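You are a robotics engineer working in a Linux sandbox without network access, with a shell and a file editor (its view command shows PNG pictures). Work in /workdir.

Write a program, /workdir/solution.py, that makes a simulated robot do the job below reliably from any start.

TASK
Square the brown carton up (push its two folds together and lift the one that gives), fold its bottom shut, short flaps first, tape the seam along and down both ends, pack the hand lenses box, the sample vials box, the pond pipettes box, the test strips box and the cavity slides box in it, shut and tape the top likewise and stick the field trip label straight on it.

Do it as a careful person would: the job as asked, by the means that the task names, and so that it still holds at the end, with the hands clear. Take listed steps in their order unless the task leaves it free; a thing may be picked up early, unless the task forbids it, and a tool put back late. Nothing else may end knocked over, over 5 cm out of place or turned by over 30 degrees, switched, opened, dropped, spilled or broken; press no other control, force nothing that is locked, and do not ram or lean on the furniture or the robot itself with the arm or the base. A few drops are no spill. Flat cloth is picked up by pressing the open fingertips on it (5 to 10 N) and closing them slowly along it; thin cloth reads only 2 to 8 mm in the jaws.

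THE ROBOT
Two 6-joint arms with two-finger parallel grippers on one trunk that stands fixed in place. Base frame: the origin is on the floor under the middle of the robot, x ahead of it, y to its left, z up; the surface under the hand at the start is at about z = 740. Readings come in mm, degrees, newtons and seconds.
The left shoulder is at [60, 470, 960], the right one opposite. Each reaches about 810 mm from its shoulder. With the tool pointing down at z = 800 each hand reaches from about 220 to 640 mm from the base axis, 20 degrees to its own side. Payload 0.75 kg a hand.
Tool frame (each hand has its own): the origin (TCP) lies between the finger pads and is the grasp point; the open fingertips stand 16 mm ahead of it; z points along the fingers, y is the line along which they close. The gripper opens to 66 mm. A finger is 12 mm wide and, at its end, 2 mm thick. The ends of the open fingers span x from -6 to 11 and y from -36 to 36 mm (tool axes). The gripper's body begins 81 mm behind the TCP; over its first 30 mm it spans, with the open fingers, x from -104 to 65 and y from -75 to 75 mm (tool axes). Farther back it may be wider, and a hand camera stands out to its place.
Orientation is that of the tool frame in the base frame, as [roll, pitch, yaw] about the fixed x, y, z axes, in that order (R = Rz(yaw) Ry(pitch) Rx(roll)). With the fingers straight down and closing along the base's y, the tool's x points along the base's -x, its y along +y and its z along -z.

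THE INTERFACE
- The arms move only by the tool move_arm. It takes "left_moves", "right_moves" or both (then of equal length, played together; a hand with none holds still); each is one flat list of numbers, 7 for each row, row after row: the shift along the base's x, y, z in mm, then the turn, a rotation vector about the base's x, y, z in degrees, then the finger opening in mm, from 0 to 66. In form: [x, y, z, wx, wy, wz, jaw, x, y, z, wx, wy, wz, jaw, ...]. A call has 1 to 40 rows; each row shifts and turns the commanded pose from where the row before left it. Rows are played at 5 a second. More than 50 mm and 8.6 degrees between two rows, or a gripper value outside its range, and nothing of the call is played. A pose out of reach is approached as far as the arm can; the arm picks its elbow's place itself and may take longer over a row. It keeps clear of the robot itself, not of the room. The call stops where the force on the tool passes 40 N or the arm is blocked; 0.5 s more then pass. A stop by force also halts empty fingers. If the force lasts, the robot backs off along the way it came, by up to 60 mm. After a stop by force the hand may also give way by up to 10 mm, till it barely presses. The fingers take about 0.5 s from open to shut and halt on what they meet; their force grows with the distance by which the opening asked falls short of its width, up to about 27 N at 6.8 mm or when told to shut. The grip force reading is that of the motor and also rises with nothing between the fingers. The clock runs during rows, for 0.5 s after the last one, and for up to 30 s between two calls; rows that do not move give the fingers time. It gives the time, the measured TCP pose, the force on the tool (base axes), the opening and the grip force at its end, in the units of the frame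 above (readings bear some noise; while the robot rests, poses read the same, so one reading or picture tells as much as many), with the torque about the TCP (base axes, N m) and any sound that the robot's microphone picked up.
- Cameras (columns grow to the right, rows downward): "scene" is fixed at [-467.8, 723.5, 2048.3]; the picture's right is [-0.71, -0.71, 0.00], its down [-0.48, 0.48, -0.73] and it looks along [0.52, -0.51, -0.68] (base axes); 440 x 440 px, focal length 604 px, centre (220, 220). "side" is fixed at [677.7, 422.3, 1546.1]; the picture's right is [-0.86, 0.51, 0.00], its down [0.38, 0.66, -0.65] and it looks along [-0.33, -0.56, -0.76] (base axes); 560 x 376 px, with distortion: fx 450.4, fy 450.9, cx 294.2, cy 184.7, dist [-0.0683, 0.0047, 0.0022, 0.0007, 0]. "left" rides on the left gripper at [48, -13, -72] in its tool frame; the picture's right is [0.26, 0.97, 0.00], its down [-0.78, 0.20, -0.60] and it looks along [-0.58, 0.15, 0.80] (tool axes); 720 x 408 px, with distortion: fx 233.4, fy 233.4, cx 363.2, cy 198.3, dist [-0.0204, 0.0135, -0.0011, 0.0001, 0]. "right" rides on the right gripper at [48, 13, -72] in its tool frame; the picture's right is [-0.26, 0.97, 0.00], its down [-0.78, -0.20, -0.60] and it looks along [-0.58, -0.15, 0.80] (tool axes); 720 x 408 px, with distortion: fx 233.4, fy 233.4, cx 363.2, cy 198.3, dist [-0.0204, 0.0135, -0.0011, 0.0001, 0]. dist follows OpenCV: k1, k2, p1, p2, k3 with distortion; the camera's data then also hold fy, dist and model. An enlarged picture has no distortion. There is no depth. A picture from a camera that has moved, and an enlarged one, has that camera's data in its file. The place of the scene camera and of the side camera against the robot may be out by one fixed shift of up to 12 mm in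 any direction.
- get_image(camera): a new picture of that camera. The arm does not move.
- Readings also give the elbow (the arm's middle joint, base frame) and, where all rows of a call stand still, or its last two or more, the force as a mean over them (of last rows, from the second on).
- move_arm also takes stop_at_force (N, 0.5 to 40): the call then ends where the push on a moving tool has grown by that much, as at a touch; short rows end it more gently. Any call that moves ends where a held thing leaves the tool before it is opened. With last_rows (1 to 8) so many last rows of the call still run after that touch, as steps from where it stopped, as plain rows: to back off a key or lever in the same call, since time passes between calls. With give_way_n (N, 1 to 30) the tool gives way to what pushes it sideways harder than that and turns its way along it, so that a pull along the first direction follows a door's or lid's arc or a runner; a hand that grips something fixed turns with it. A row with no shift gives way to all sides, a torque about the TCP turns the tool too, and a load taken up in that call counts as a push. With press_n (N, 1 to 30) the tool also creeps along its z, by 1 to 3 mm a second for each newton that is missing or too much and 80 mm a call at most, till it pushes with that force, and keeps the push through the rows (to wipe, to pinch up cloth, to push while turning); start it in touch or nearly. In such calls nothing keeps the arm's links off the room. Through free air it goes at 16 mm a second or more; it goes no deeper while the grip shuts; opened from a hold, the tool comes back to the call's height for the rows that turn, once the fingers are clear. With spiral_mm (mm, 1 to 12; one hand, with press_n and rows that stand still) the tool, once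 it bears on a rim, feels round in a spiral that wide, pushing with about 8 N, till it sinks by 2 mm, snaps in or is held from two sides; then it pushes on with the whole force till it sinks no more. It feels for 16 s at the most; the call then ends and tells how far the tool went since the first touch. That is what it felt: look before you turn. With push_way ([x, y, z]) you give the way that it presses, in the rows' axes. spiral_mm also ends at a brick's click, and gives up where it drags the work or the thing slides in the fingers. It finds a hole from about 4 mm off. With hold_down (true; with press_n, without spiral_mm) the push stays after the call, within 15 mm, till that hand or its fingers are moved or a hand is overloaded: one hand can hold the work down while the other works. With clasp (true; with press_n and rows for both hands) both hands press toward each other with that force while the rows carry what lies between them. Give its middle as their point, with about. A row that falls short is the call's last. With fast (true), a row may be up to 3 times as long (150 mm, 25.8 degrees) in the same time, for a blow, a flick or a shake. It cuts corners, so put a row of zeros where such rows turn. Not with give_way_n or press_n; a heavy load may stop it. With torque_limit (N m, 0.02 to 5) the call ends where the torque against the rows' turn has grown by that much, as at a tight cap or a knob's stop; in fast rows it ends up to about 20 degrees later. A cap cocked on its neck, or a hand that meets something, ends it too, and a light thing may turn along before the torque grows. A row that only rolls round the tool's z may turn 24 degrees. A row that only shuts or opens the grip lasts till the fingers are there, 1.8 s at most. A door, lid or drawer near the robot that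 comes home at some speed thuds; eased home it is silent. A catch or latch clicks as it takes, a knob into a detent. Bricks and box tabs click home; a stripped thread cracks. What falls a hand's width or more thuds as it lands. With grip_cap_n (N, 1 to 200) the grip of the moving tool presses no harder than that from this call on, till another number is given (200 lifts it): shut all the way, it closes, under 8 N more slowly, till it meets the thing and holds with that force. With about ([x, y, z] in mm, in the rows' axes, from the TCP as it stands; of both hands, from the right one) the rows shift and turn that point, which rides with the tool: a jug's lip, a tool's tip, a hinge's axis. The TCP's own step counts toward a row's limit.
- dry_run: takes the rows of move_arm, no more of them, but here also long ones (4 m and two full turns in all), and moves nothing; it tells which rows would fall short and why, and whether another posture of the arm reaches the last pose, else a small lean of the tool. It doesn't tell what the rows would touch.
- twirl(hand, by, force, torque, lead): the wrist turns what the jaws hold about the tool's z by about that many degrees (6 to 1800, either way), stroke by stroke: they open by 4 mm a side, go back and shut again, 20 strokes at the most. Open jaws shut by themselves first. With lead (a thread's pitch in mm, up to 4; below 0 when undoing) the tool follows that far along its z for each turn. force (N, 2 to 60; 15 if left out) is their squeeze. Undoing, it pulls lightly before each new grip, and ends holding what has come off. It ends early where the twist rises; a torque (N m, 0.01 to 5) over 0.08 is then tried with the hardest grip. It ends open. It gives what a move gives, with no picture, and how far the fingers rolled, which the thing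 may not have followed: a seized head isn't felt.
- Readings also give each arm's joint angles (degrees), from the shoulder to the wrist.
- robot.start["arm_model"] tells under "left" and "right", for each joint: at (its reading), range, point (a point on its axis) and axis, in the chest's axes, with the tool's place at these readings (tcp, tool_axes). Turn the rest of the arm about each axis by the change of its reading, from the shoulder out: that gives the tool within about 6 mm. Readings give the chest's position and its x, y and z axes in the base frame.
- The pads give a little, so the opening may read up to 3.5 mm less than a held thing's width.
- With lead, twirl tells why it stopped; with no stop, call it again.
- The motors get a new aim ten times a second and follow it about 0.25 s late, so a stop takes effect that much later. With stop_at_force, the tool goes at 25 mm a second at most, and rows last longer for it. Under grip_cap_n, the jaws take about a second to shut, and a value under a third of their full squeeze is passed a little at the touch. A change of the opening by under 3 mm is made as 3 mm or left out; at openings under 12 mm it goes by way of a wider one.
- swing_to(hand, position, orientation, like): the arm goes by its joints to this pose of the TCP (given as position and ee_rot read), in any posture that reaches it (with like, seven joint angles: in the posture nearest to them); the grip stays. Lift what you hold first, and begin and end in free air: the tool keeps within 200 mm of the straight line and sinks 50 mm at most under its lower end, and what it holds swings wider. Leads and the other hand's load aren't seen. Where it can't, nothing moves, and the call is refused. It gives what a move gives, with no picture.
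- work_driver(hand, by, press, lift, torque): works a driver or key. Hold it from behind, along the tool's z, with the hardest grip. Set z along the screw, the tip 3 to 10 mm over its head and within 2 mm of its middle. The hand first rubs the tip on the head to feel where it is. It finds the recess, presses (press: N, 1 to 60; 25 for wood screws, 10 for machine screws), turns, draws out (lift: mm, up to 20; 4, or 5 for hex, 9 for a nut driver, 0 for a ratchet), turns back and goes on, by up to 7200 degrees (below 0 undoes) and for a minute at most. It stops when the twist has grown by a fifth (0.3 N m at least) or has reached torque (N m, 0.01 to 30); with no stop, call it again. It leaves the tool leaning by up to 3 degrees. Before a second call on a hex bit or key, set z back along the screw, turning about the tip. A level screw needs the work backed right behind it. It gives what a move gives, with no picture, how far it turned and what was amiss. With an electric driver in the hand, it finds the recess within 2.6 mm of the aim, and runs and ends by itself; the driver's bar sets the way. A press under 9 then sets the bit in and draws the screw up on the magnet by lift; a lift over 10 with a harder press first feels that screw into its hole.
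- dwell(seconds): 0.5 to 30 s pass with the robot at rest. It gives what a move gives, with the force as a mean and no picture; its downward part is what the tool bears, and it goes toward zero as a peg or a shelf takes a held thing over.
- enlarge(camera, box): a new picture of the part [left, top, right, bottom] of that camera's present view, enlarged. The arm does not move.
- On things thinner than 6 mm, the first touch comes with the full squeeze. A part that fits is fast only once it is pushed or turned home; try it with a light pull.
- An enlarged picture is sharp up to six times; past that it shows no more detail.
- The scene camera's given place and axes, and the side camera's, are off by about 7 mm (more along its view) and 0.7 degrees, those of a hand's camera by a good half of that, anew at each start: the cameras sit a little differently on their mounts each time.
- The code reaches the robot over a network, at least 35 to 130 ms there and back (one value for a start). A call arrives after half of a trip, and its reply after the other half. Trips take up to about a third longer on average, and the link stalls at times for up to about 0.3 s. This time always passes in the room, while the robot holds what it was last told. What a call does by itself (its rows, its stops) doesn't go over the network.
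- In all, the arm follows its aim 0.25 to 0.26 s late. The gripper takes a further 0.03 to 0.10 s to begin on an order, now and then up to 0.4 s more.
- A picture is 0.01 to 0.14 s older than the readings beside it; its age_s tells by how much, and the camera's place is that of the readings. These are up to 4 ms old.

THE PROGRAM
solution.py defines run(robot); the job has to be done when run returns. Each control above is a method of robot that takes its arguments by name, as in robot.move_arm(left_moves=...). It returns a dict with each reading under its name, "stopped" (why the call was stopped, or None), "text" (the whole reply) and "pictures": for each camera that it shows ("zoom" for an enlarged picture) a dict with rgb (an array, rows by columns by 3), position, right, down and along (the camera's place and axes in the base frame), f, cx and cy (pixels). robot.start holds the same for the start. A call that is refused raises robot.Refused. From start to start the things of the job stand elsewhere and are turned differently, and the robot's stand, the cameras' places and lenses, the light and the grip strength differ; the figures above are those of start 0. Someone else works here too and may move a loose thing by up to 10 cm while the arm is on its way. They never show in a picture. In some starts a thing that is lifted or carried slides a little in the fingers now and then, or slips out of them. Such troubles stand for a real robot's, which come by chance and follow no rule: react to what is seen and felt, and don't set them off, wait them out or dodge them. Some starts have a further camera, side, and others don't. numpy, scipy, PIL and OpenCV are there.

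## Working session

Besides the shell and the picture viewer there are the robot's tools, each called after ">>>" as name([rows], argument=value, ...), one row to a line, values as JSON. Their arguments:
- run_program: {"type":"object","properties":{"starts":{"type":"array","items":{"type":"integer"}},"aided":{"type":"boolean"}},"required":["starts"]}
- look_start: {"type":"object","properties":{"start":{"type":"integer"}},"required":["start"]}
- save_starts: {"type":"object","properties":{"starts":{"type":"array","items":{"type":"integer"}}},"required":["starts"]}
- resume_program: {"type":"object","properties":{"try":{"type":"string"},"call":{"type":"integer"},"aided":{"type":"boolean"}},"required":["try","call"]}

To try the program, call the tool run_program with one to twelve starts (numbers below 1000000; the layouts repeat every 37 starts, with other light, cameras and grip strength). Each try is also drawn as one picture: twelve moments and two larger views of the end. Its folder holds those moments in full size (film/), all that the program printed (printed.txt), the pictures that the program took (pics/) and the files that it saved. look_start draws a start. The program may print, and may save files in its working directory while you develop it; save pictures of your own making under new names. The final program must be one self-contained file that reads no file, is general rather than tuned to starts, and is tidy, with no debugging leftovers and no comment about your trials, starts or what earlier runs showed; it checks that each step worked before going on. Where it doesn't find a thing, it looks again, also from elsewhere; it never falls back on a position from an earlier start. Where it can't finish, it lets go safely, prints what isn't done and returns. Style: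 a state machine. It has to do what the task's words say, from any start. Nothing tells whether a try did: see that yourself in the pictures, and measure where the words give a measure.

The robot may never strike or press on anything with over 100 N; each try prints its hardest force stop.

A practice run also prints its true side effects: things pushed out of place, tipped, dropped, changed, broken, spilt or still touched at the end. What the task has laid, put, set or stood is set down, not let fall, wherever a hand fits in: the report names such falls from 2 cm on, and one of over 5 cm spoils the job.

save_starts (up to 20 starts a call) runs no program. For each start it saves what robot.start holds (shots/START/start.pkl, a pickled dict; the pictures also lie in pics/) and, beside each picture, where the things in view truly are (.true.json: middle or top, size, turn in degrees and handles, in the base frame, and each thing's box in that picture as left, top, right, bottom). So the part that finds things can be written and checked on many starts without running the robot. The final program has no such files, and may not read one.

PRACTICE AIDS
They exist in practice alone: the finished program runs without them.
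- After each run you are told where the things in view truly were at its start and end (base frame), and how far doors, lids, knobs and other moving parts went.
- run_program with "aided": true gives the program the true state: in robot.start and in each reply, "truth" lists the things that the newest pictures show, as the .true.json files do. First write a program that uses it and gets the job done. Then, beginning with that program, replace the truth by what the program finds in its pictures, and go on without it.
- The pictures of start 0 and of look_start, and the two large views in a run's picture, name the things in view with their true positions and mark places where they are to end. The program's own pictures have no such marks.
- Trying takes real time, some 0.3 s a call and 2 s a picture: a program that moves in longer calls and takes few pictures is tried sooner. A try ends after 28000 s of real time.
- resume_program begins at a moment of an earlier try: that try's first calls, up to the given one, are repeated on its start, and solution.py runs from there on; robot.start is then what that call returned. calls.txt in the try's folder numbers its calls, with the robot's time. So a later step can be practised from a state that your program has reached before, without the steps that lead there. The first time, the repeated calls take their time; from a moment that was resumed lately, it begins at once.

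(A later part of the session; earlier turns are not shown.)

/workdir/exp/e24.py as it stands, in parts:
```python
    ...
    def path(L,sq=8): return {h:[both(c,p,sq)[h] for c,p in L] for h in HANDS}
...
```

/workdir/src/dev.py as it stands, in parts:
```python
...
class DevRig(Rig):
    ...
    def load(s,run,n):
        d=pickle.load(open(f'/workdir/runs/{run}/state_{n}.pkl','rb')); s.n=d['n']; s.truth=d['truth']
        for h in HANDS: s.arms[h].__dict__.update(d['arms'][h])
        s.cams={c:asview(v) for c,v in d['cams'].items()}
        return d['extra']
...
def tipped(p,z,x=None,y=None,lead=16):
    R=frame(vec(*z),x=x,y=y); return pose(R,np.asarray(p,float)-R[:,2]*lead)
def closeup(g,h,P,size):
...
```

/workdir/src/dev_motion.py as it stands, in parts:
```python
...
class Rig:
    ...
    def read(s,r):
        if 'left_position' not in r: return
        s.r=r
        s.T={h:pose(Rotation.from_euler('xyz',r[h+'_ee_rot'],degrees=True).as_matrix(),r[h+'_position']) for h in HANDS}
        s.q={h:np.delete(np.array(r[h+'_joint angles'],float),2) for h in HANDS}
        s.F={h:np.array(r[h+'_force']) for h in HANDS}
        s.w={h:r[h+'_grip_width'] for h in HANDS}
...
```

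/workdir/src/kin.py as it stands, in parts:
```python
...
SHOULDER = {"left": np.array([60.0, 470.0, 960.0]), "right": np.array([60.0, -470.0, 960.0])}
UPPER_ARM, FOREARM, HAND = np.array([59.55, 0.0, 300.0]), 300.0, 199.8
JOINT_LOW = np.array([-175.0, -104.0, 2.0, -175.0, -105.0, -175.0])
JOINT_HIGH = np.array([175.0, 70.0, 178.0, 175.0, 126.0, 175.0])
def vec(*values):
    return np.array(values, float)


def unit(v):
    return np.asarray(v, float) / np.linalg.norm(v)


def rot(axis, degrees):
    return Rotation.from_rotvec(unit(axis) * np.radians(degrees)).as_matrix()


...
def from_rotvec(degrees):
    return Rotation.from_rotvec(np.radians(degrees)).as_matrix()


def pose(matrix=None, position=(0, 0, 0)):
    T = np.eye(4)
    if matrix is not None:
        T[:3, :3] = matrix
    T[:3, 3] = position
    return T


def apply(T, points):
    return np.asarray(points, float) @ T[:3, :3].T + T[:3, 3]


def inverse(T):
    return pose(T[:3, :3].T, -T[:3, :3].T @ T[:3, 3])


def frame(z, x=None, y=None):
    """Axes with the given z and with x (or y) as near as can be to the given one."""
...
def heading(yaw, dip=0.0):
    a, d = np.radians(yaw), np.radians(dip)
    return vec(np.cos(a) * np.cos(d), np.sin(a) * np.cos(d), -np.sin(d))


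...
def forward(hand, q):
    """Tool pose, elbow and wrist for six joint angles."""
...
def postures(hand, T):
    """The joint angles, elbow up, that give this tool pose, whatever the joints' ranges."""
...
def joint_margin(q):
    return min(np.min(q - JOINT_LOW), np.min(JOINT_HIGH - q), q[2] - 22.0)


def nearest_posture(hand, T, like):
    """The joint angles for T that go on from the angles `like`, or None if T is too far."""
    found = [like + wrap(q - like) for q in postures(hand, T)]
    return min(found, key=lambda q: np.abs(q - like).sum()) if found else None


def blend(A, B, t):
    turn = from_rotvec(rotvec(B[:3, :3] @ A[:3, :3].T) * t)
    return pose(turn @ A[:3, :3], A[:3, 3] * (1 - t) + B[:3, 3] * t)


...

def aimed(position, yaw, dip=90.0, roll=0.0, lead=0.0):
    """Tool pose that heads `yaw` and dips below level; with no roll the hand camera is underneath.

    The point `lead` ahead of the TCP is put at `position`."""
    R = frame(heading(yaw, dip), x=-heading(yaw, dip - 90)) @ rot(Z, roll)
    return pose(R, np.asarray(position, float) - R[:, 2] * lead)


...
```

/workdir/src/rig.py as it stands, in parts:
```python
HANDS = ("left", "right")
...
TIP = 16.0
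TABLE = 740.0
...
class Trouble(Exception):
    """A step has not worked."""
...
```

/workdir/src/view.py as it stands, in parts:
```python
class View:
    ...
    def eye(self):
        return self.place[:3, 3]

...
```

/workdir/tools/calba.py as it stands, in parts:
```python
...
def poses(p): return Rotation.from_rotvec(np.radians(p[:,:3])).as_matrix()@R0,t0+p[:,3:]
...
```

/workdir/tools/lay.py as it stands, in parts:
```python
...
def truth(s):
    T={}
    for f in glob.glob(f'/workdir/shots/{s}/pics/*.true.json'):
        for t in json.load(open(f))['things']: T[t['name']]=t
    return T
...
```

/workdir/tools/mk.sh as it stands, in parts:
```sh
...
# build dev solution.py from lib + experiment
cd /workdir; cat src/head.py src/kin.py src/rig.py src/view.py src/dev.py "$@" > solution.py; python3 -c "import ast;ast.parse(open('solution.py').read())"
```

View /workdir/start0/pics/000_side.png

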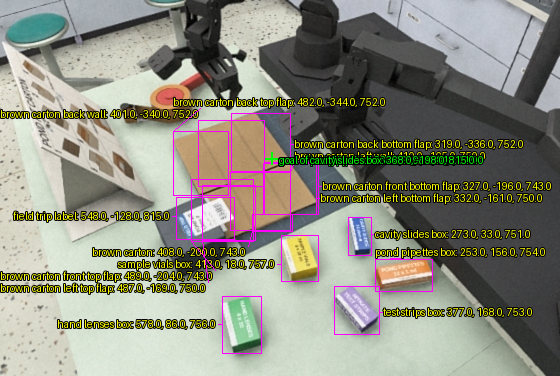

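View /workdir/start0/pics/000_scene.png

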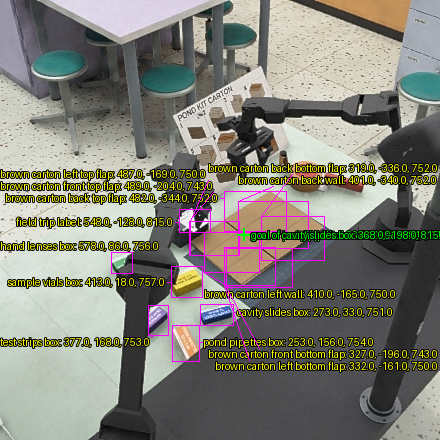

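```bash
cd /workdir; python3 - <<'E'
import json,glob
f=sorted(glob.glob('shots/8/pics/*side*.true.json'))[0]
d=json.load(open(f)); d=d['things'] if isinstance(d,dict) else d
for t in d: print({k:v for k,v in t.items() if k not in('box',)})
E
cat tools/lay.py | head -30; cat tools/plan.py | head -40
```

```text
{'name': 'brown carton', 'centre': [390.0, -133.0, 743.0], 'size': [210.0, 91.0, 4.0], 'yaw': -90.0, 'tilt': 0, 'foot_top_z': [741.0, 745.0]}
{'name': 'hand lenses box', 'centre': [283.0, 62.0, 756.0], 'size': [86.0, 52.0, 32.0], 'yaw': -134.0, 'tilt': 0, 'foot_top_z': [740.0, 772.0]}
{'name': 'brown carton inside', 'top': [350.0, -133.0, 815.0], 'size': [198.0, 128.0], 'yaw': -90.0}
{'name': 'sample vials box', 'centre': [438.0, 75.0, 757.0], 'size': [80.0, 54.0, 34.0], 'yaw': 179.0, 'tilt': 0, 'foot_top_z': [740.0, 774.0]}
{'name': 'pond pipettes box', 'centre': [421.0, 240.0, 754.0], 'size': [104.0, 38.0, 28.0], 'yaw': -88.0, 'tilt': 0, 'foot_top_z': [740.0, 768.0]}
{'name': 'test strips box', 'centre': [286.0, 250.0, 753.0], 'size': [78.0, 40.0, 26.0], 'yaw': -109.0, 'tilt': 0, 'foot_top_z': [740.0, 766.0]}
{'name': 'cavity slides box', 'centre': [590.0, 115.0, 751.0], 'size': [82.0, 32.0, 22.0], 'yaw': 120.0, 'tilt': 0, 'foot_top_z': [740.0, 762.0]}
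{'name': 'field trip label', 'centre': [598.0, -108.0, 815.0], 'size': [64.0, 100.0, 0.0], 'yaw': -90.0, 'tilt': 0, 'foot_top_z': [814.0, 816.0]}
{'name': 'brown carton back wall', 'centre': [390.0, -273.0, 752.0], 'moves': 'turns', 'axis': [-1.0, 0.0, 0.0], 'pivot': [390.0, -378.0, 750.0], 'now': 178.0, 'shut_open': [90.0, 0.0]}
{'name': 'brown carton back top flap', 'centre': [471.0, -273.0, 752.0], 'handles': [[499.0, -273.0, 752.0]], 'moves': 'turns', 'axis': [0.0, 1.0, 0.0], 'pivot': [436.0, -273.0, 752.0], 'now': 0.0, 'shut_open': [90.0, 0.0]}
{'name': 'brown carton front top flap', 'centre': [471.0, -133.0, 743.0], 'handles': [[499.0, -133.0, 743.0]], 'moves': 'turns', 'axis': [0.0, -1.0, 0.0], 'pivot': [436.0, -133.0, 743.0], 'now': 0.0, 'shut_open': [90.0, 0.0]}
{'name': 'brown carton left wall', 'centre': [390.0, -98.0, 750.0], 'moves': 'turns', 'axis': [-1.0, 0.0, 0.0], 'pivot': [390.0, -168.0, 750.0], 'now': 2.0, 'shut_open': [90.0, 0.0]}
{'name': 'brown carton back bottom flap', 'centre': [309.0, -273.0, 752.0], 'handles': [[281.0, -307.0, 752.0]], 'moves': 'turns', 'axis': [0.0, -1.0, 0.0], 'pivot': [344.0, -273.0, 752.0], 'now': 0.0, 'shut_open': [90.0, 0.0]}
{'name': 'brown carton left top flap', 'centre': [467.0, -98.0, 750.0], 'handles': [[495.0, -98.0, 750.0]], 'moves': 'turns', 'axis': [0.0, 1.0, -0.03], 'pivot': [432.0, -98.0, 750.0], 'now': 0.0, 'shut_open': [90.0, 0.0]}
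{'name': 'brown carton front bottom flap', 'centre': [309.0, -133.0, 743.0], 'handles': [[281.0, -99.0, 743.0]], 'moves': 'turns', 'axis': [0.0, 1.0, 0.0], 'pivot': [344.0, -133.0, 743.0], 'now': 0.0, 'shut_open': [90.0, 0.0]}
{'name': 'brown carton left bottom flap', 'centre': [313.0, -98.0, 750.0], 'handles': [[285.0, -120.0, 750.0]], 'moves': 'turns', 'axis': [0.0, -1.0, 0.03], 'pivot': [348.0, -98.0, 750.0], 'now': 0.0, 'shut_open': [90.0, 0.0]}
import json,pickle,glob,numpy as np,cv2
def truth(s):
    T={}
    for f in glob.glob(f'/workdir/shots/{s}/pics/*.true.json'):
        for t in json.load(open(f))['things']: T[t['name']]=t
    return T
def ortho(p,z=740,x0=100,x1=900,y0=-850,y1=500,s=2.5):
    ys,xs=np.meshgrid(np.arange(y1,y0,-s),np.arange(x1,x0,-s))
    d=np.stack([xs,ys,np.full_like(xs,z)],-1)-p['position']
    a=d@p['along'];u=d@p['right']/a;v=d@p['down']/a
    if p.get('dist') is not None:
        k=p['dist'];r=u*u+v*v;g=1+k[0]*r+k[1]*r*r;u,v=u*g,v*g
    return cv2.remap(p['rgb'],(p['cx']+p['f']*u).astype('f'),(p['cy']+p['f']*v).astype('f'),cv2.INTER_LINEAR)
if __name__=='__main__':
    import sys
    ims=[]
    for s in map(int,sys.argv[1:]):
        st=pickle.load(open(f'/workdir/shots/{s}/start.pkl','rb'))
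        a=ortho(st['pictures']['scene'],s=3.5);b=ortho(st['pictures']['side'],s=3.5)
        im=np.maximum(a,b)
        for x in range(200,900,100): cv2.line(im,(0,int((900-x)/3.5)),(6,int((900-x)/3.5)),(255,0,0))
        for y in range(-800,500,100): cv2.line(im,(int((500-y)/3.5),0),(int((500-y)/3.5),14 if y==0 else 6),(255,0,0))
        cv2.putText(im,str(s),(10,30),0,.8,(255,0,0),2);ims.append(im)
    while len(ims)%4: ims.append(ims[0]*0)
    cv2.imwrite('/workdir/tmp/a.png',np.vstack([np.hstack(ims[i:i+4]) for i in range(0,len(ims),4)])[...,::-1])
import sys; sys.path.insert(0,'/workdir/tools')
from lay import *
S=4.0; X1,Y1=850,450
def px(p): return (int((Y1-p[1])/S),int((X1-p[0])/S))
def rect(im,c,yaw,a0,a1,b0,b1,col,fill=False):
    a=np.radians(yaw); u=np.array([np.cos(a),np.sin(a)]); v=np.array([-u[1],u[0]])
    P=np.array([px(np.array(c[:2])+u*i+v*j) for i,j in((a0,b0),(a1,b0),(a1,b1),(a0,b1))])
    cv2.fillPoly(im,[P],col) if fill else cv2.polylines(im,[P],True,col,1)
ims=[]
for s in map(int,sys.argv[1:]):
    st=pickle.load(open(f'/workdir/shots/{s}/start.pkl','rb')); T=truth(s)
    kw=dict(x0=130,x1=X1,y0=-750,y1=Y1,s=S)
    im=np.maximum(ortho(st['pictures']['scene'],**kw),ortho(st['pictures']['side'],**kw) if 'side' in st['pictures'] else 0).astype(np.uint8).copy()
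    im=(im*0.6+100).astype(np.uint8)
    for k,t in T.items():
        if k=='brown carton': rect(im,t['centre'],t['yaw'],-105,245,-115,115,(120,60,0))
        elif k.endswith('box'): rect(im,t['centre'],t['yaw'],-t['size'][0]/2,t['size'][0]/2,-t['size'][1]/2,t['size'][1]/2,(0,110,0),True)
        elif 'label' in k: rect(im,t['centre'],t['yaw'],-32,32,-50,50,(255,0,0))
    for y in (0,-200,-400): cv2.drawMarker(im,px((330,y)),(0,0,255),cv2.MARKER_CROSS,8)
    cv2.putText(im,str(s),(5,20),0,.6,(255,0,0),2); ims.append(im)
while len(ims)%5: ims.append(ims[0]*0)
cv2.imwrite('/workdir/tmp/a.png',np.vstack([np.hstack(ims[i:i+5]) for i in range(0,len(ims),5)])[...,::-1])
```

```bash
cd /workdir
python3 - <<'E'
import sys; sys.path.insert(0,'tools')
from lay import *
names=set()
for s in range(37):
    T=truth(s); names|=set(T)
    f=lambda k:('%4d %4d %4d'%(*T[k]['centre'][:2],T[k]['yaw']) if k in T else ' '*14)
    B=[T[k]['centre'] for k in T if k.endswith(' box') and 'centre' in T[k]]
    near=min((b for b in B if b[0]<450),key=lambda b:b[1])
    far=max(np.hypot(b[0]-60,b[1]-470) for b in B)
    print('%2d'%s,'C',f('brown carton'),'|G',f('red tape gun'),'|L',f('field trip label'),'|near %4d %4d far %d'%(*near[:2],far))
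print(names)
for k in names:
    if 'gun' in k or 'feed' in k:
        for s in range(37):
            if k in truth(s): print(truth(s)[k]); break
E
```

```text
 0 C  408 -200  -93 |G                |L  548 -128  -90 |near  413   18 far 644
 1 C  360  -58  -65 |G                |L  651   80 -100 |near  403  153 far 657
 2 C  264 -189  -91 |G  435 -603    5 |L  581 -153  -95 |near  292   42 far 674
 3 C  352 -262 -100 |G                |L  635 -134 -106 |near  374  -25 far 586
 4 C  386 -146  -72 |G                |L  596  -66  -79 |near  314   55 far 610
 5 C  284 -173  -95 |G                |L  511  -57  -87 |near  290   66 far 579
 6 C  358 -195  -96 |G                |L  598  -88 -112 |near  368   31 far 601
 7 C  408 -100 -104 |G                |L  632   59 -104 |near  219   67 far 646
 8 C  390 -133  -90 |G                |L  598 -108  -90 |near  283   62 far 637
 9 C  371 -153  -73 |G                |L  548  -73  -93 |near  351   74 far 654
10 C  386 -222  -90 |G                |L  594  -43  -94 |near  260   22 far 597
11 C  405 -237 -108 |G                |L  679 -133  -61 |near  348  -28 far 625
12 C  397 -173  -74 |G                |L  650  -77  -91 |near  373   65 far 652
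13 C  389 -190 -106 |G                |L  600 -123  -90 |near  329    5 far 660
14 C  336 -183  -87 |G                |L  647 -103  -77 |near  327   83 far 574
15 C                |G                |L  609 -108  -86 |near  380  184 far 610
16 C  469 -143  -76 |G                |L  663 -109  -89 |near  357   71 far 700
17 C  336 -130  -96 |G                |L  562  -37  -99 |near  310  114 far 637
18 C  394 -146  -53 |G                |L  653  -79 -111 |near  337   88 far 569
19 C  332 -103 -108 |G                |L  548  -58  -90 |near  350  138 far 647
20 C  331 -160  -66 |G                |L  603  -97  -59 |near  407   80 far 555
21 C  363 -167 -118 |G                |L  611  -61  -94 |near  415  109 far 595
22 C  283 -213  -81 |G                |L  571 -150  -95 |near  376   47 far 708
23 C  355 -166  -62 |G                |L  591   15  -88 |near  252   51 far 542
24 C  365 -126  -98 |G                |L  555  -47  -96 |near  367   62 far 578
25 C  462 -268 -106 |G                |L  685 -141 -119 |near  351   -2 far 668
26 C  383  -91  -94 |G                |L  593  -46  -93 |near  284  110 far 609
27 C  409 -204  -85 |G                |L  615  -77 -103 |near  248   51 far 628
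28 C  382 -246  -94 |G                |L  664 -135 -104 |near  289  -74 far 697
29 C  332 -196  -52 |G  383 -589   11 |L  630  -75  -76 |near  376   27 far 585
30 C  357 -175  -87 |G                |L  625  -70 -111 |near  272   85 far 695
31 C  430 -120  -86 |G                |L  609  -54  -87 |near  326  172 far 647
32 C  376  -95  -59 |G                |L  566  -59  -87 |near  271  125 far 597
33 C  395 -158  -77 |G                |L  602  -99  -92 |near  428   19 far 630
34 C  362  -84  -85 |G                |L  563  -42  -81 |near  250  130 far 574
35 C  371 -199  -82 |G                |L  595 -118  -74 |near  381   29 far 645
36 C  337 -189  -75 |G                |L  564 -102  -73 |near  313   28 far 616
{'pond pipettes box', 'brown carton front top flap', 'brown carton', 'field trip label', 'brown carton front bottom flap', 'cavity slides box', 'brown carton right wall', 'brown carton back bottom flap', 'hand lenses box', 'brown carton left bottom flap', 'brown carton left wall', 'brown carton right top flap', 'carton leaflet', 'brown carton back top flap', 'sample vials box', 'brown carton left top flap', 'test strips box', 'brown carton back wall', 'red tape gun', 'brown carton right bottom flap', 'brown carton inside'}
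{'name': 'red tape gun', 'centre': [435.0, -603.0, 769.0], 'size': [307.0, 125.0, 58.0], 'yaw': 5.0, 'tilt': 0, 'foot_top_z': [740.0, 798.0], 'handles': [[344.0, -629.0, 769.0]]}
```

```bash
cd /workdir; python3 - <<'E'
import pickle
for r,n in (('031_start8',63),('046_start8',145)):
    import numpy as np
    d=pickle.load(open(f'runs/{r}/state_{n}.pkl','rb'))
    for k,t in d['truth'].items():
        if not k.endswith('box'): print(k,{a:b for a,b in t.items() if a in('centre','top','yaw','tilt','now','pivot','size')})
    print()
E
du -sh runs; df -h /workdir | tail -1
```

```text
brown carton {'centre': [397.0, -143.0, 743.0], 'size': [210.0, 91.0, 4.0], 'yaw': -90.0, 'tilt': 0}
inside {'top': [357.0, -143.0, 815.0], 'size': [198.0, 128.0], 'yaw': -90.0}
field trip label {'centre': [598.0, -108.0, 815.0], 'size': [64.0, 100.0, 0.0], 'yaw': -90.0, 'tilt': 0}
back wall {'centre': [397.0, -161.0, 886.0], 'pivot': [396.0, -266.0, 884.0], 'now': 97.7}
back top flap {'centre': [478.0, -162.0, 886.0], 'pivot': [442.0, -162.0, 886.0], 'now': 0.0}
front top flap {'centre': [475.0, -134.0, 743.0], 'pivot': [440.0, -134.0, 743.0], 'now': 0.0}
left wall {'centre': [397.0, -45.0, 815.0], 'pivot': [397.0, -56.0, 884.0], 'now': 82.3}
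back bottom flap {'centre': [315.0, -161.0, 886.0], 'pivot': [351.0, -161.0, 886.0], 'now': 0.0}
left top flap {'centre': [475.0, -46.0, 815.0], 'pivot': [439.0, -46.0, 815.0], 'now': 0.0}
front bottom flap {'centre': [315.0, -142.0, 743.0], 'pivot': [351.0, -143.0, 743.0], 'now': 0.1}
left bottom flap {'centre': [320.0, -45.0, 815.0], 'pivot': [356.0, -45.0, 815.0], 'now': 0.0}
red tape gun {'centre': [439.0, -519.0, 769.0], 'size': [307.0, 125.0, 58.0], 'yaw': 10.0, 'tilt': 0}
right wall {'centre': [396.0, -259.0, 814.0], 'pivot': [396.0, -248.0, 745.0], 'now': 82.3}
right top flap {'centre': [474.0, -259.0, 814.0], 'pivot': [438.0, -259.0, 814.0], 'now': -0.0}
right bottom flap {'centre': [319.0, -259.0, 814.0], 'pivot': [354.0, -259.0, 814.0], 'now': -0.0}
label feeder {'centre': [631.0, -108.0, 777.0], 'size': [120.0, 118.0, 75.0], 'yaw': -90.0, 'tilt': 0}
carton leaflet {'centre': [789.0, -398.0, 873.0], 'size': [420.0, 193.0, 265.0], 'yaw': -90.0, 'tilt': 0}

brown carton {'centre': [274.0, -118.0, 858.0], 'size': [210.0, 91.0, 4.0], 'yaw': -90.0, 'tilt': 90}
inside {'top': [346.0, -118.0, 898.0], 'size': [198.0, 128.0], 'yaw': -90.0}
field trip label {'centre': [598.0, -108.0, 815.0], 'size': [64.0, 100.0, 0.0], 'yaw': -90.0, 'tilt': 0}
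back wall {'centre': [417.0, -125.0, 858.0], 'pivot': [415.0, -230.0, 858.0], 'now': 92.8}
back top flap {'centre': [416.0, -119.0, 777.0], 'pivot': [418.0, -119.0, 812.0], 'now': 4.7}
front top flap {'centre': [274.0, -119.0, 777.0], 'pivot': [275.0, -119.0, 812.0], 'now': -0.9}
left wall {'centre': [346.0, -15.0, 858.0], 'pivot': [416.0, -20.0, 858.0], 'now': 87.2}
back bottom flap {'centre': [382.0, -125.0, 903.0], 'pivot': [417.0, -125.0, 904.0], 'now': 90.3}
left top flap {'centre': [341.0, -14.0, 781.0], 'pivot': [341.0, -14.0, 816.0], 'now': 0.0}
front bottom flap {'centre': [309.0, -118.0, 904.0], 'pivot': [274.0, -118.0, 904.0], 'now': 88.6}
left bottom flap {'centre': [344.0, -50.0, 900.0], 'pivot': [346.0, -15.0, 900.0], 'now': 90.0}
red tape gun {'centre': [439.0, -519.0, 769.0], 'size': [307.0, 125.0, 58.0], 'yaw': 10.0, 'tilt': 0}
right wall {'centre': [345.0, -228.0, 858.0], 'pivot': [275.0, -223.0, 858.0], 'now': 87.2}
right top flap {'centre': [345.0, -228.0, 780.0], 'pivot': [345.0, -228.0, 816.0], 'now': -0.0}
right bottom flap {'centre': [347.0, -193.0, 900.0], 'pivot': [345.0, -228.0, 900.0], 'now': 90.0}
label feeder {'centre': [631.0, -108.0, 777.0], 'size': [120.0, 118.0, 75.0], 'yaw': -90.0, 'tilt': 0}
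carton leaflet {'centre': [789.0, -398.0, 873.0], 'size': [420.0, 193.0, 265.0], 'yaw': -90.0, 'tilt': 0}

836M	runs
/dev/vda        252G  2.4G   79G   3% /
```

```bash
cd /workdir; python3 - <<'E'
import re
s=open('src/kin.py').read()
s=s.replace('''    return Rotation.from_rotvec(unit(axis) * np.radians(degrees)).as_matrix()
''','''    return from_rotvec(unit(axis) * degrees)
''').replace('''    return Rotation.from_rotvec(np.radians(degrees)).as_matrix()
''','''    return cv2.Rodrigues(np.radians(np.asarray(degrees, float)))[0]
''')
s=s.replace('''def aimed(position, yaw, dip=90.0, roll=0.0, lead=0.0):
    """Tool pose that heads `yaw` and dips below level; with no roll the hand camera is underneath.

    The point `lead` ahead of the TCP is put at `position`."""
    R = frame(heading(yaw, dip), x=-heading(yaw, dip - 90)) @ rot(Z, roll)
    return pose(R, np.asarray(position, float) - R[:, 2] * lead)
''','''def aimed(yaw, dip=90.0, roll=0.0):
    """Tool axes that head `yaw` and dip below level; with no roll the hand camera is underneath."""
    return frame(heading(yaw, dip), x=-heading(yaw, dip - 90)) @ rot(Z, roll)


def placed(axes, point, at):
    """The pose with these axes that has its own `point` at the place `at`."""
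    return pose(axes, np.asarray(at, float) - axes @ np.asarray(point, float))


def yaw_of(T):
    return np.degrees(np.arctan2(T[1, 0], T[0, 0]))


def bearing(hand, point):
    """The heading from a shoulder to a point."""
    x, y = point[:2] - SHOULDER[hand][:2]
    return np.degrees(np.arctan2(y, x))


def follow(hand, poses, q):
    """Joint angles through a list of poses, going on from q; None if one is too far."""
    track = []
    for T in poses:
        q = nearest_posture(hand, T, q)
        if q is None:
            return None
        track.append(q)
    return track


def best_posture(hand, poses):
    """The joint angles for the first pose from which the arm gets through all best, and the degrees left to spare."""
    fine = poses[:1] + [blend(A, B, t) for A, B in zip(poses, poses[1:]) for t in (0.5, 1.0)]
    best = None, -np.inf
    for q, preference in zip(postures(hand, poses[0]), (0.0, -12.0)):
        track = follow(hand, fine, q)
        if track is not None:
            spare = min(min(map(joint_margin, track)), 15.0)
            spare += preference * (spare > 0) * spare / 15.0
            if spare > best[1]:
                best = q, spare
    return best
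''')
s=s.replace("return min(np.min(q - JOINT_LOW), np.min(JOINT_HIGH - q), q[2] - 22.0)","return min(np.min(q - JOINT_LOW), np.min(JOINT_HIGH - q), q[2] - 26.0, abs(q[4]) - 6.0)")
open('src/kin.py','w').write(s)
E
cat > src/room.py <<'E'


def block(T, low, high):
    """An obstacle: the box between two corners in the frame T."""
    low, high = np.asarray(low, float), np.asarray(high, float)
    return inverse(T @ pose(None, (low + high) / 2)), (high - low) / 2


def skin(low, high, spacing=30.0):
    """Points on the faces of a box."""
    axes = [np.linspace(a, b, int(np.ceil((b - a) / spacing)) + 1) for a, b in zip(low, high)]
    points = np.array(list(itertools.product(*axes)))
    return points[(np.isclose(points, low) | np.isclose(points, high)).any(1)]


def clearance(points, blocks):
    """The least distance from the points to the obstacles; below zero inside one."""
    least = np.inf
    for into, half in blocks:
        d = np.abs(apply(into, points)) - half
        least = min(least, (np.linalg.norm(np.maximum(d, 0), axis=-1) + np.minimum(d.max(-1), 0)).min())
    return least


HAND_PARTS = [((-35, -70, -105), (35, 70, -72)), ((35, -30, -85), (65, 30, -58)),
              ((-110, -25, -135), (-55, 25, -92)), ((-35, -35, -230), (35, 35, -105))]
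HAND_SKIN = np.vstack([skin(*part) for part in HAND_PARTS])
FIXTURES = [block(np.eye(4), (-500, -1200, 0), (1200, 1200, TABLE)),
            block(np.eye(4), (-300, -700, 0), (170, 700, 830)),
            block(np.eye(4), (-100, -120, 0), (60, 120, 2000))]


def hand_skin(jaw):
    """Points on a hand, in its tool frame."""
    depth = np.array([0.0, 12.0, 25.0, 45.0, 70.0])
    fingers = [(x, side * y, TIP - d) for d in depth for side in (-1, 1)
               for x in (-0.38 * d, 10 + 0.3 * d) for y in (jaw / 2, jaw / 2 + 1 + min(0.44 * d, 27))]
    return np.vstack([fingers, HAND_SKIN])


def forearm(hand, q):
    _, elbow, wrist = forward(hand, q)
    return pose(frame(wrist - elbow, x=np.cross(Z, wrist - SHOULDER[hand])), elbow)


FOREARM_PART = (-28, -28, -30), (28, 28, FOREARM)
FOREARM_SKIN = skin(*FOREARM_PART, spacing=60.0)


def arm_skin(hand, q, on_tool):
    return np.vstack([apply(forward(hand, q)[0], on_tool), apply(forearm(hand, q), FOREARM_SKIN)])


def arm_blocks(hand, q, jaw):
    T = forward(hand, q)[0]
    fingers = (-20, -jaw / 2 - 20, -72), (28, jaw / 2 + 20, TIP)
    return [block(T, *part) for part in HAND_PARTS + [fingers]] + [block(forearm(hand, q), *FOREARM_PART)]


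def find_way(hand, start, end, on_tool, blocks):
    """Postures to pass through from one to another so that the arm keeps clear of the obstacles."""
    def spare(q):
        return clearance(arm_skin(hand, q, on_tool), blocks)

    def raised(q, by):
        return np.clip(q - vec(0, by, 0, 0, 0, 0), JOINT_LOW + 20, JOINT_HIGH)

    def worst(way):
        least = np.inf
        for a, b in zip(way, way[1:]):
            count = 2 + int(np.abs((b - a) * (1, 1, 0.8, 0.5, 0.5, 0.25)).max() / 4)
            least = min(least, *map(spare, np.linspace(a, b, count)[1:]))
        return least

    needed = min(20.0, spare(start) - 2, spare(end) - 2)
    ways = [[start, end]]
    for by in (10, 22, 36):
        ways += [[start, raised((start + end) / 2, by), end], [start, raised(start, by), raised(end, by), end]]
    ways += [[start, raised(start, by), raised(PARKED[hand], by), raised(end, by), end] for by in (0, 15, 30)]
    scores = []
    for way in ways:
        scores.append(worst(way))
        if scores[-1] >= needed:
            return way[1:]
    if max(scores) < min(needed, 5.0):
        raise Trouble(f"the {hand} hand has no free way")
    return ways[int(np.argmax(scores))][1:]


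PARKED = {"left": vec(15, -30, 115, 0, 80, 0), "right": vec(-5, -30, 115, 0, 80, 0)}
E
cat > src/model.py <<'E'


WALL, FLAP, CARD = 91.0, 70.0, 4.0
LONG, SHORT = 210.0, 140.0
BOXES = {"hand lenses": vec(86, 52, 32), "sample vials": vec(80, 54, 34), "pond pipettes": vec(104, 38, 28),
         "test strips": vec(78, 40, 26), "cavity slides": vec(82, 32, 22)}
GUN_PARTS = [((-153, -30, -14), (-15, -6, 14)), ((-16, -50, -29), (93, 63, 29)), ((90, -63, -29), (154, -10, 29))]
GUN_SKIN = np.vstack([skin(*part) for part in GUN_PARTS])
GUN_GRIP, GUN_ROLLER, GUN_NOSE = vec(-78, -18, 0), vec(142, -51, 1), vec(154, 0, -29)
GUN_MASS_AT, GUN_WEIGHT, ROLLER_RADIUS = vec(15, -5, 0), 4.5, 12.0
FINGERTIP = vec(5, 0, 16.5)
PINCH = vec(5, 0, 12)
E
sed -i 's/^def tipped.*$//; s/^    R=frame(vec(\*z),x=x,y=y); return pose(R,np.asarray(p,float)-R\[:,2\]\*lead)$//' src/dev.py; python3 - <<'E'
import sys; sys.path.insert(0,'/workdir/tools')
import os
os.chdir('/tmp')
for f in ['head','kin','rig','room','model']: exec(open(f'/workdir/src/{f}.py').read())
np.set_printoptions(precision=0,suppress=True,linewidth=200)
for h in HANDS: print(forward(h,PARKED[h])[0][:3,3])
def show(n,h,P):
    q,m=best_posture(h,P)
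    if q is None: print(n,'unreach'); return
    tr=follow(h,P,q); c=min(clearance(apply(T,HAND_SKIN),FIXTURES) for T in P)
    print(n,'m %.0f clr %.0f'%(m,c),np.min(tr,0),np.max(tr,0))
for site in ((315,-195),(335,-185)):
  print(site)
  for top in (904,834):
    B=pose(rot(Z,-90),(*site,top))
    for dip,roll,hd in ((27,180,75),(24,0,75),(24,0,90)):
        show(f' hold {top} {dip} {roll} {hd}','left',[B@placed(aimed(hd,dip,roll),(0,0,16),(u,w,z)) for u,w,z in((20,12,55),(20,12,2),(5,-48,2))])
    def near(a,u=-50,r=58):
        return B@pose(rot(X,-a),(0,-72,0))@pose(None,(u,-2,r))@pose(rot(X,a))@placed(frame(heading(0,45),x=Y),(10,0,16),(0,0,0))
    show(' near','left',[near(a) for a in (-60,-30,0,45,90)])
    def far(a,r=52,u=84): return B@pose(rot(X,a),(0,72,0))@placed(aimed(180,15,180),(5,0,16),(u,0,r))
    show(' far','right',[far(a) for a in (-55,-25,0,40,78)])
    def far0(a,r=52,u=84): return B@pose(rot(X,a),(0,72,0))@placed(aimed(180,15,0),(5,0,16),(u,0,r))
    show(' far0','right',[far0(a) for a in (-55,-25,0,40,78)])
E
```

```text
[ 304.  405. 1083.]
[ 311. -492. 1083.]
(315, -195)
 hold 904 27 180 75 unreach
 hold 904 24 0 75 unreach
 hold 904 24 0 90 unreach
 near m 15 clr 12 [  63.   29.   70.   24.   27. -139.] [  75.   39.   82.   35.   37. -122.]
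 far m 15 clr 97 [ -5.  11. 106.  73.  77. -66.] [ -3.  32. 147.  99.  94.  97.]
 far0 m 2 clr 89 [  -4.    8.  104. -106.  -94.  -67.] [ -2.  32. 149. -80. -77.  99.]
 hold 834 27 180 75 unreach
 hold 834 24 0 75 unreach
 hold 834 24 0 90 unreach
 near m 12 clr 12 [  63.   34.   74.   34.   18. -151.] [  75.   45.   86.   45.   28. -134.]
 far m 15 clr 33 [ -5.  26. 104.  73.  78. -80.] [ -3.  42. 143. 100.  91.  88.]
 far0 m 3 clr 26 [  -4.   24.  102. -107.  -91.  -82.] [ -2.  42. 144. -79. -77.  90.]
(335, -185)
 hold 904 27 180 75 unreach
 hold 904 24 0 75 unreach
 hold 904 24 0 90 unreach
 near m 15 clr 32 [  61.   28.   70.   27.   27. -142.] [  73.   39.   83.   36.   38. -127.]
 far m 15 clr 103 [ -2.  13. 100.  74.  76. -64.] [ -1.  34. 143. 101.  93. 100.]
 far0 m 2 clr 98 [  -1.   11.   98. -105.  -94.  -65.] [ -1.  35. 145. -78. -76. 102.]
 hold 834 27 180 75 unreach
 hold 834 24 0 75 unreach
 hold 834 24 0 90 unreach
 near m 13 clr 32 [  61.   34.   74.   37.   19. -154.] [  73.   45.   87.   46.   30. -139.]
 far m 15 clr 33 [ -2.  27.  99.  74.  77. -76.] [ -1.  44. 139. 103.  91.  92.]
 far0 m 3 clr 35 [  -1.   25.   97. -106.  -91.  -78.] [ -1.  44. 141. -77. -77.  93.]
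```

```bash
cd /workdir; cat > tools/off.py <<'E'
import os
_c=os.getcwd(); os.chdir('/tmp')
for _f in ['head','kin','rig','room','model']: exec(compile(open(f'/workdir/src/{_f}.py').read(),f'/workdir/src/{_f}.py','exec'))
os.chdir(_c)
np.set_printoptions(precision=0,suppress=True,linewidth=200)
def show(n,h,P,blocks=FIXTURES):
    q,m=best_posture(h,P)
    if q is None: print(n,'unreach'); return
    tr=follow(h,P,q); c=min(clearance(apply(T,HAND_SKIN),blocks) for T in P)
    print(n,'m %.0f clr %.0f'%(m,c),np.min(tr,0),np.max(tr,0))
E
python3 - <<'E'
exec(open('/workdir/tools/off.py').read())
def in_hand(s,flip):
    R=frame(-Z,x=-X); H=pose(rot(Y,90+s),PINCH)@pose(None,-PINCH)@pose(None,PINCH*(1,0,1))@pose(R,-R@GUN_GRIP)
    return pose(rot(Z,180*flip),(10*flip,0,0))@H
def gun_at(B,u,z,a): return B@placed(frame(Y,x=vec(-np.cos(np.radians(a)),0,-np.sin(np.radians(a)))),GUN_ROLLER,(u,0,z))
for site,top in (((305,-170),904),((320,-165),904),((330,-150),834),((320,-165),834)):
    print(site,top)
    B=pose(rot(Z,-90),(*site,top))
    for dip,roll,hd in ((27,180,73),(24,0,73)):
        show(f' hold {dip} {roll} {hd}','left',[B@placed(aimed(hd,dip,roll),(0,0,16),(u,w,z)) for u,w,z in((-5,10,55),(-5,10,2),(-5,-48,2))])
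    for flip in (0,1):
      for s in (0,10):
        H=in_hand(s,flip)
        def hand(u,z,a,phi): return gun_at(B,u,z,a)@pose(None,GUN_GRIP)@pose(rot(Z,-phi))@pose(None,-GUN_GRIP)@inverse(H)
        P=[hand(-135,-42,83,0),hand(-121,-42,83,7),hand(-121,0,78,7),hand(-100,14,65,0),hand(60,14,50,0),hand(105,14,25,0),hand(121,0,20,-7),hand(121,-45,20,-7),hand(121,-45,58,-7)]
        show(f' gun flip{flip} s{s}','right',P)
print([ (T[:3,2]*100,T[:3,3]) for T in P[:2]])
E
```

```text
(305, -170) 904
 hold 27 180 73 m 11 clr -24 [ 83.  57.  37. -66.  64. -98.] [ 89.  59.  44. -62.  68. -87.]
 hold 24 0 73 m 10 clr -28 [ 83.  56.  39. -69.  63.  86.] [ 89.  60.  46. -66.  68.  96.]
 gun flip0 s0 m 4 clr 135 [-42. -21.  30.   0.  84. -59.] [ 60.  35. 123.  51. 115.  60.]
 gun flip0 s10 m 15 clr 123 [-46. -28.  43.  -9.  75. -61.] [ 64.  28. 130.  56. 106.  62.]
 gun flip1 s0 m -8 clr 127 [ -43.  -23.   34. -180. -113.  -60.] [  61.   33.  125. -130.  -84.   61.]
 gun flip1 s10 m -59 clr 105 [ -47.  -30.   46.  171. -107.  -62.] [ 65.  26. 131. 234. -75.  64.]
(320, -165) 904
 hold 27 180 73 m 12 clr -16 [ 81.  56.  39. -66.  62. -98.] [ 87.  58.  47. -62.  66. -86.]
 hold 24 0 73 m 11 clr -19 [ 82.  55.  42. -70.  62.  86.] [ 88.  59.  49. -67.  66.  97.]
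 gun flip0 s0 unreach
 gun flip0 s10 m 10 clr 135 [-43. -25.  36.  -9.  76. -59.] [ 62.  32. 128.  58. 107.  61.]
 gun flip1 s0 m -14 clr 139 [ -41.  -20.   22. -180. -119.  -58.] [  60.   40.  123. -128.  -84.   60.]
 gun flip1 s10 m -62 clr 120 [ -45.  -27.   40.  171. -105.  -60.] [ 63.  30. 130. 237. -75.  62.]
(330, -150) 834
 hold 27 180 73 m 9 clr -35 [ 80.  56.  52. -72.  57. -85.] [ 86.  61.  56. -69.  61. -75.]
 hold 24 0 73 m 8 clr -11 [ 81.  56.  53. -76.  57.  99.] [ 87.  62.  56. -73.  62. 108.]
 gun flip0 s0 m 13 clr 106 [-37. -15.  39.   0.  73. -66.] [ 58.  38. 124.  53. 103.  58.]
 gun flip0 s10 m 15 clr 100 [-40. -22.  51.  -9.  63. -69.] [ 62.  32. 131.  58.  96.  62.]
 gun flip1 s0 m -5 clr 78 [ -38.  -17.   43. -180. -101.  -67.] [  59.   36.  126. -128.  -72.   59.]
 gun flip1 s10 m -62 clr 66 [-41. -24.  53. 171. -96. -71.] [ 63.  30. 133. 237. -62.  63.]
(320, -165) 834
 hold 27 180 73 m 5 clr -43 [ 81.  60.  44. -69.  59. -88.] [ 87.  65.  48. -67.  64. -79.]
 hold 24 0 73 m 5 clr -19 [ 82.  60.  45. -74.  60.  95.] [ 88.  65.  49. -71.  64. 104.]
 gun flip0 s0 m 15 clr 103 [-40. -17.  50.  -0.  72. -67.] [ 59.  32. 125.  50. 102.  59.]
 gun flip0 s10 m 15 clr 92 [-43. -24.  59.  -9.  63. -70.] [ 62.  27. 131.  55.  97.  63.]
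 gun flip1 s0 m -5 clr 73 [ -41.  -19.   52. -180. -102.  -68.] [  60.   30.  127. -131.  -71.   60.]
 gun flip1 s10 m -59 clr 62 [-45. -26.  61. 171. -97. -71.] [ 63.  26. 133. 234. -62.  64.]
[(array([ 17.,  12., -98.]), array([ 312.,  -25., 1025.])), (array([ 17.,   0., -98.]), array([ 312.,  -38., 1025.]))]
```

```bash
cd /workdir; python3 - <<'E'
exec(open('/workdir/tools/off.py').read())
B=pose(rot(Z,-90),(305,-170,904))
T=B@placed(aimed(73,27,180),(0,0,16),(-5,-48,2))
print(T*[[100],[100],[100],[1]] if 0 else T[:3,3], [clearance(apply(T,HAND_SKIN),[b]) for b in FIXTURES], apply(T,HAND_SKIN).min(0))
E
ls runs/046_start8 runs/046_start8/film | head -40
```

```text
[ 243. -161.  913.] [np.float64(117.02025631115055), np.float64(27.020256311150547), np.float64(-24.39451043259413)] [  22. -214.  857.]
runs/046_start8:
calls.txt
film
film.png
jlog.pkl
log.txt
pics
printed.txt
solution.py
state_137.pkl
state_145.pkl

runs/046_start8/film:
00_171s.png
01_171s.png
02_181s.png
03_181s.png
04_181s.png
05_181s.png
06_192s.png
07_192s.png
08_192s.png
09_192s.png
10_200s.png
11_200s.png
```

>>> look_start(start=28)

```text
time_s: 0.0
left_position: [349.7, 39.3, 990.1]
left_ee_rot: [179.1, -0.5, 179.7]
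left_force: [0.7, -0.5, -0.4]
left_torque: [-0.03, -0.02, -0.01]
left_grip_width: 66.1
left_gripper_force: 0.1
left_joint angles: [56.1, 35.7, 0.0, 50.4, 0.0, 95.0, 55.7]
left_elbow: [185.0, 284.8, 1168.9]
right_position: [341.2, -280.7, 983.1]
right_ee_rot: [-179.5, -0.6, -179.9]
right_force: [0.7, -0.6, -0.1]
right_torque: [0.04, -0.02, -0.04]
right_grip_width: 66.1
right_gripper_force: 0.1
right_joint angles: [34.0, -1.4, 0.0, 106.5, 0.0, 75.6, 33.9]
right_elbow: [103.1, -441.0, 1261.1]
chest position: [0.2, 0.0, 960.1]
chest axes: [[1.0, -0.0002, 0.0], [0.0002, 1.0, 0.0], [0.0, 0.0, 1.0]]
pictures: runs/056_start28/pics/000_scene.png, runs/056_start28/pics/000_right.png, runs/056_start28/pics/000_left.png, runs/056_start28/pics/000_side.png
```

```bash
cd /workdir; python3 - <<'E'
import cv2,numpy as np
a=cv2.imread('runs/056_start28/pics/000_side.png'); b=cv2.imread('runs/046_start8/film.png'); print(b.shape)
c=cv2.imread('runs/046_start8/film/11_200s.png'); print(c.shape)
c=cv2.resize(c,None,fx=376/c.shape[0],fy=376/c.shape[0]); cv2.imwrite('tmp/a.png',np.hstack([a,c]))
E
```

```text
(1000, 1280, 3)
(400, 640, 3)
```

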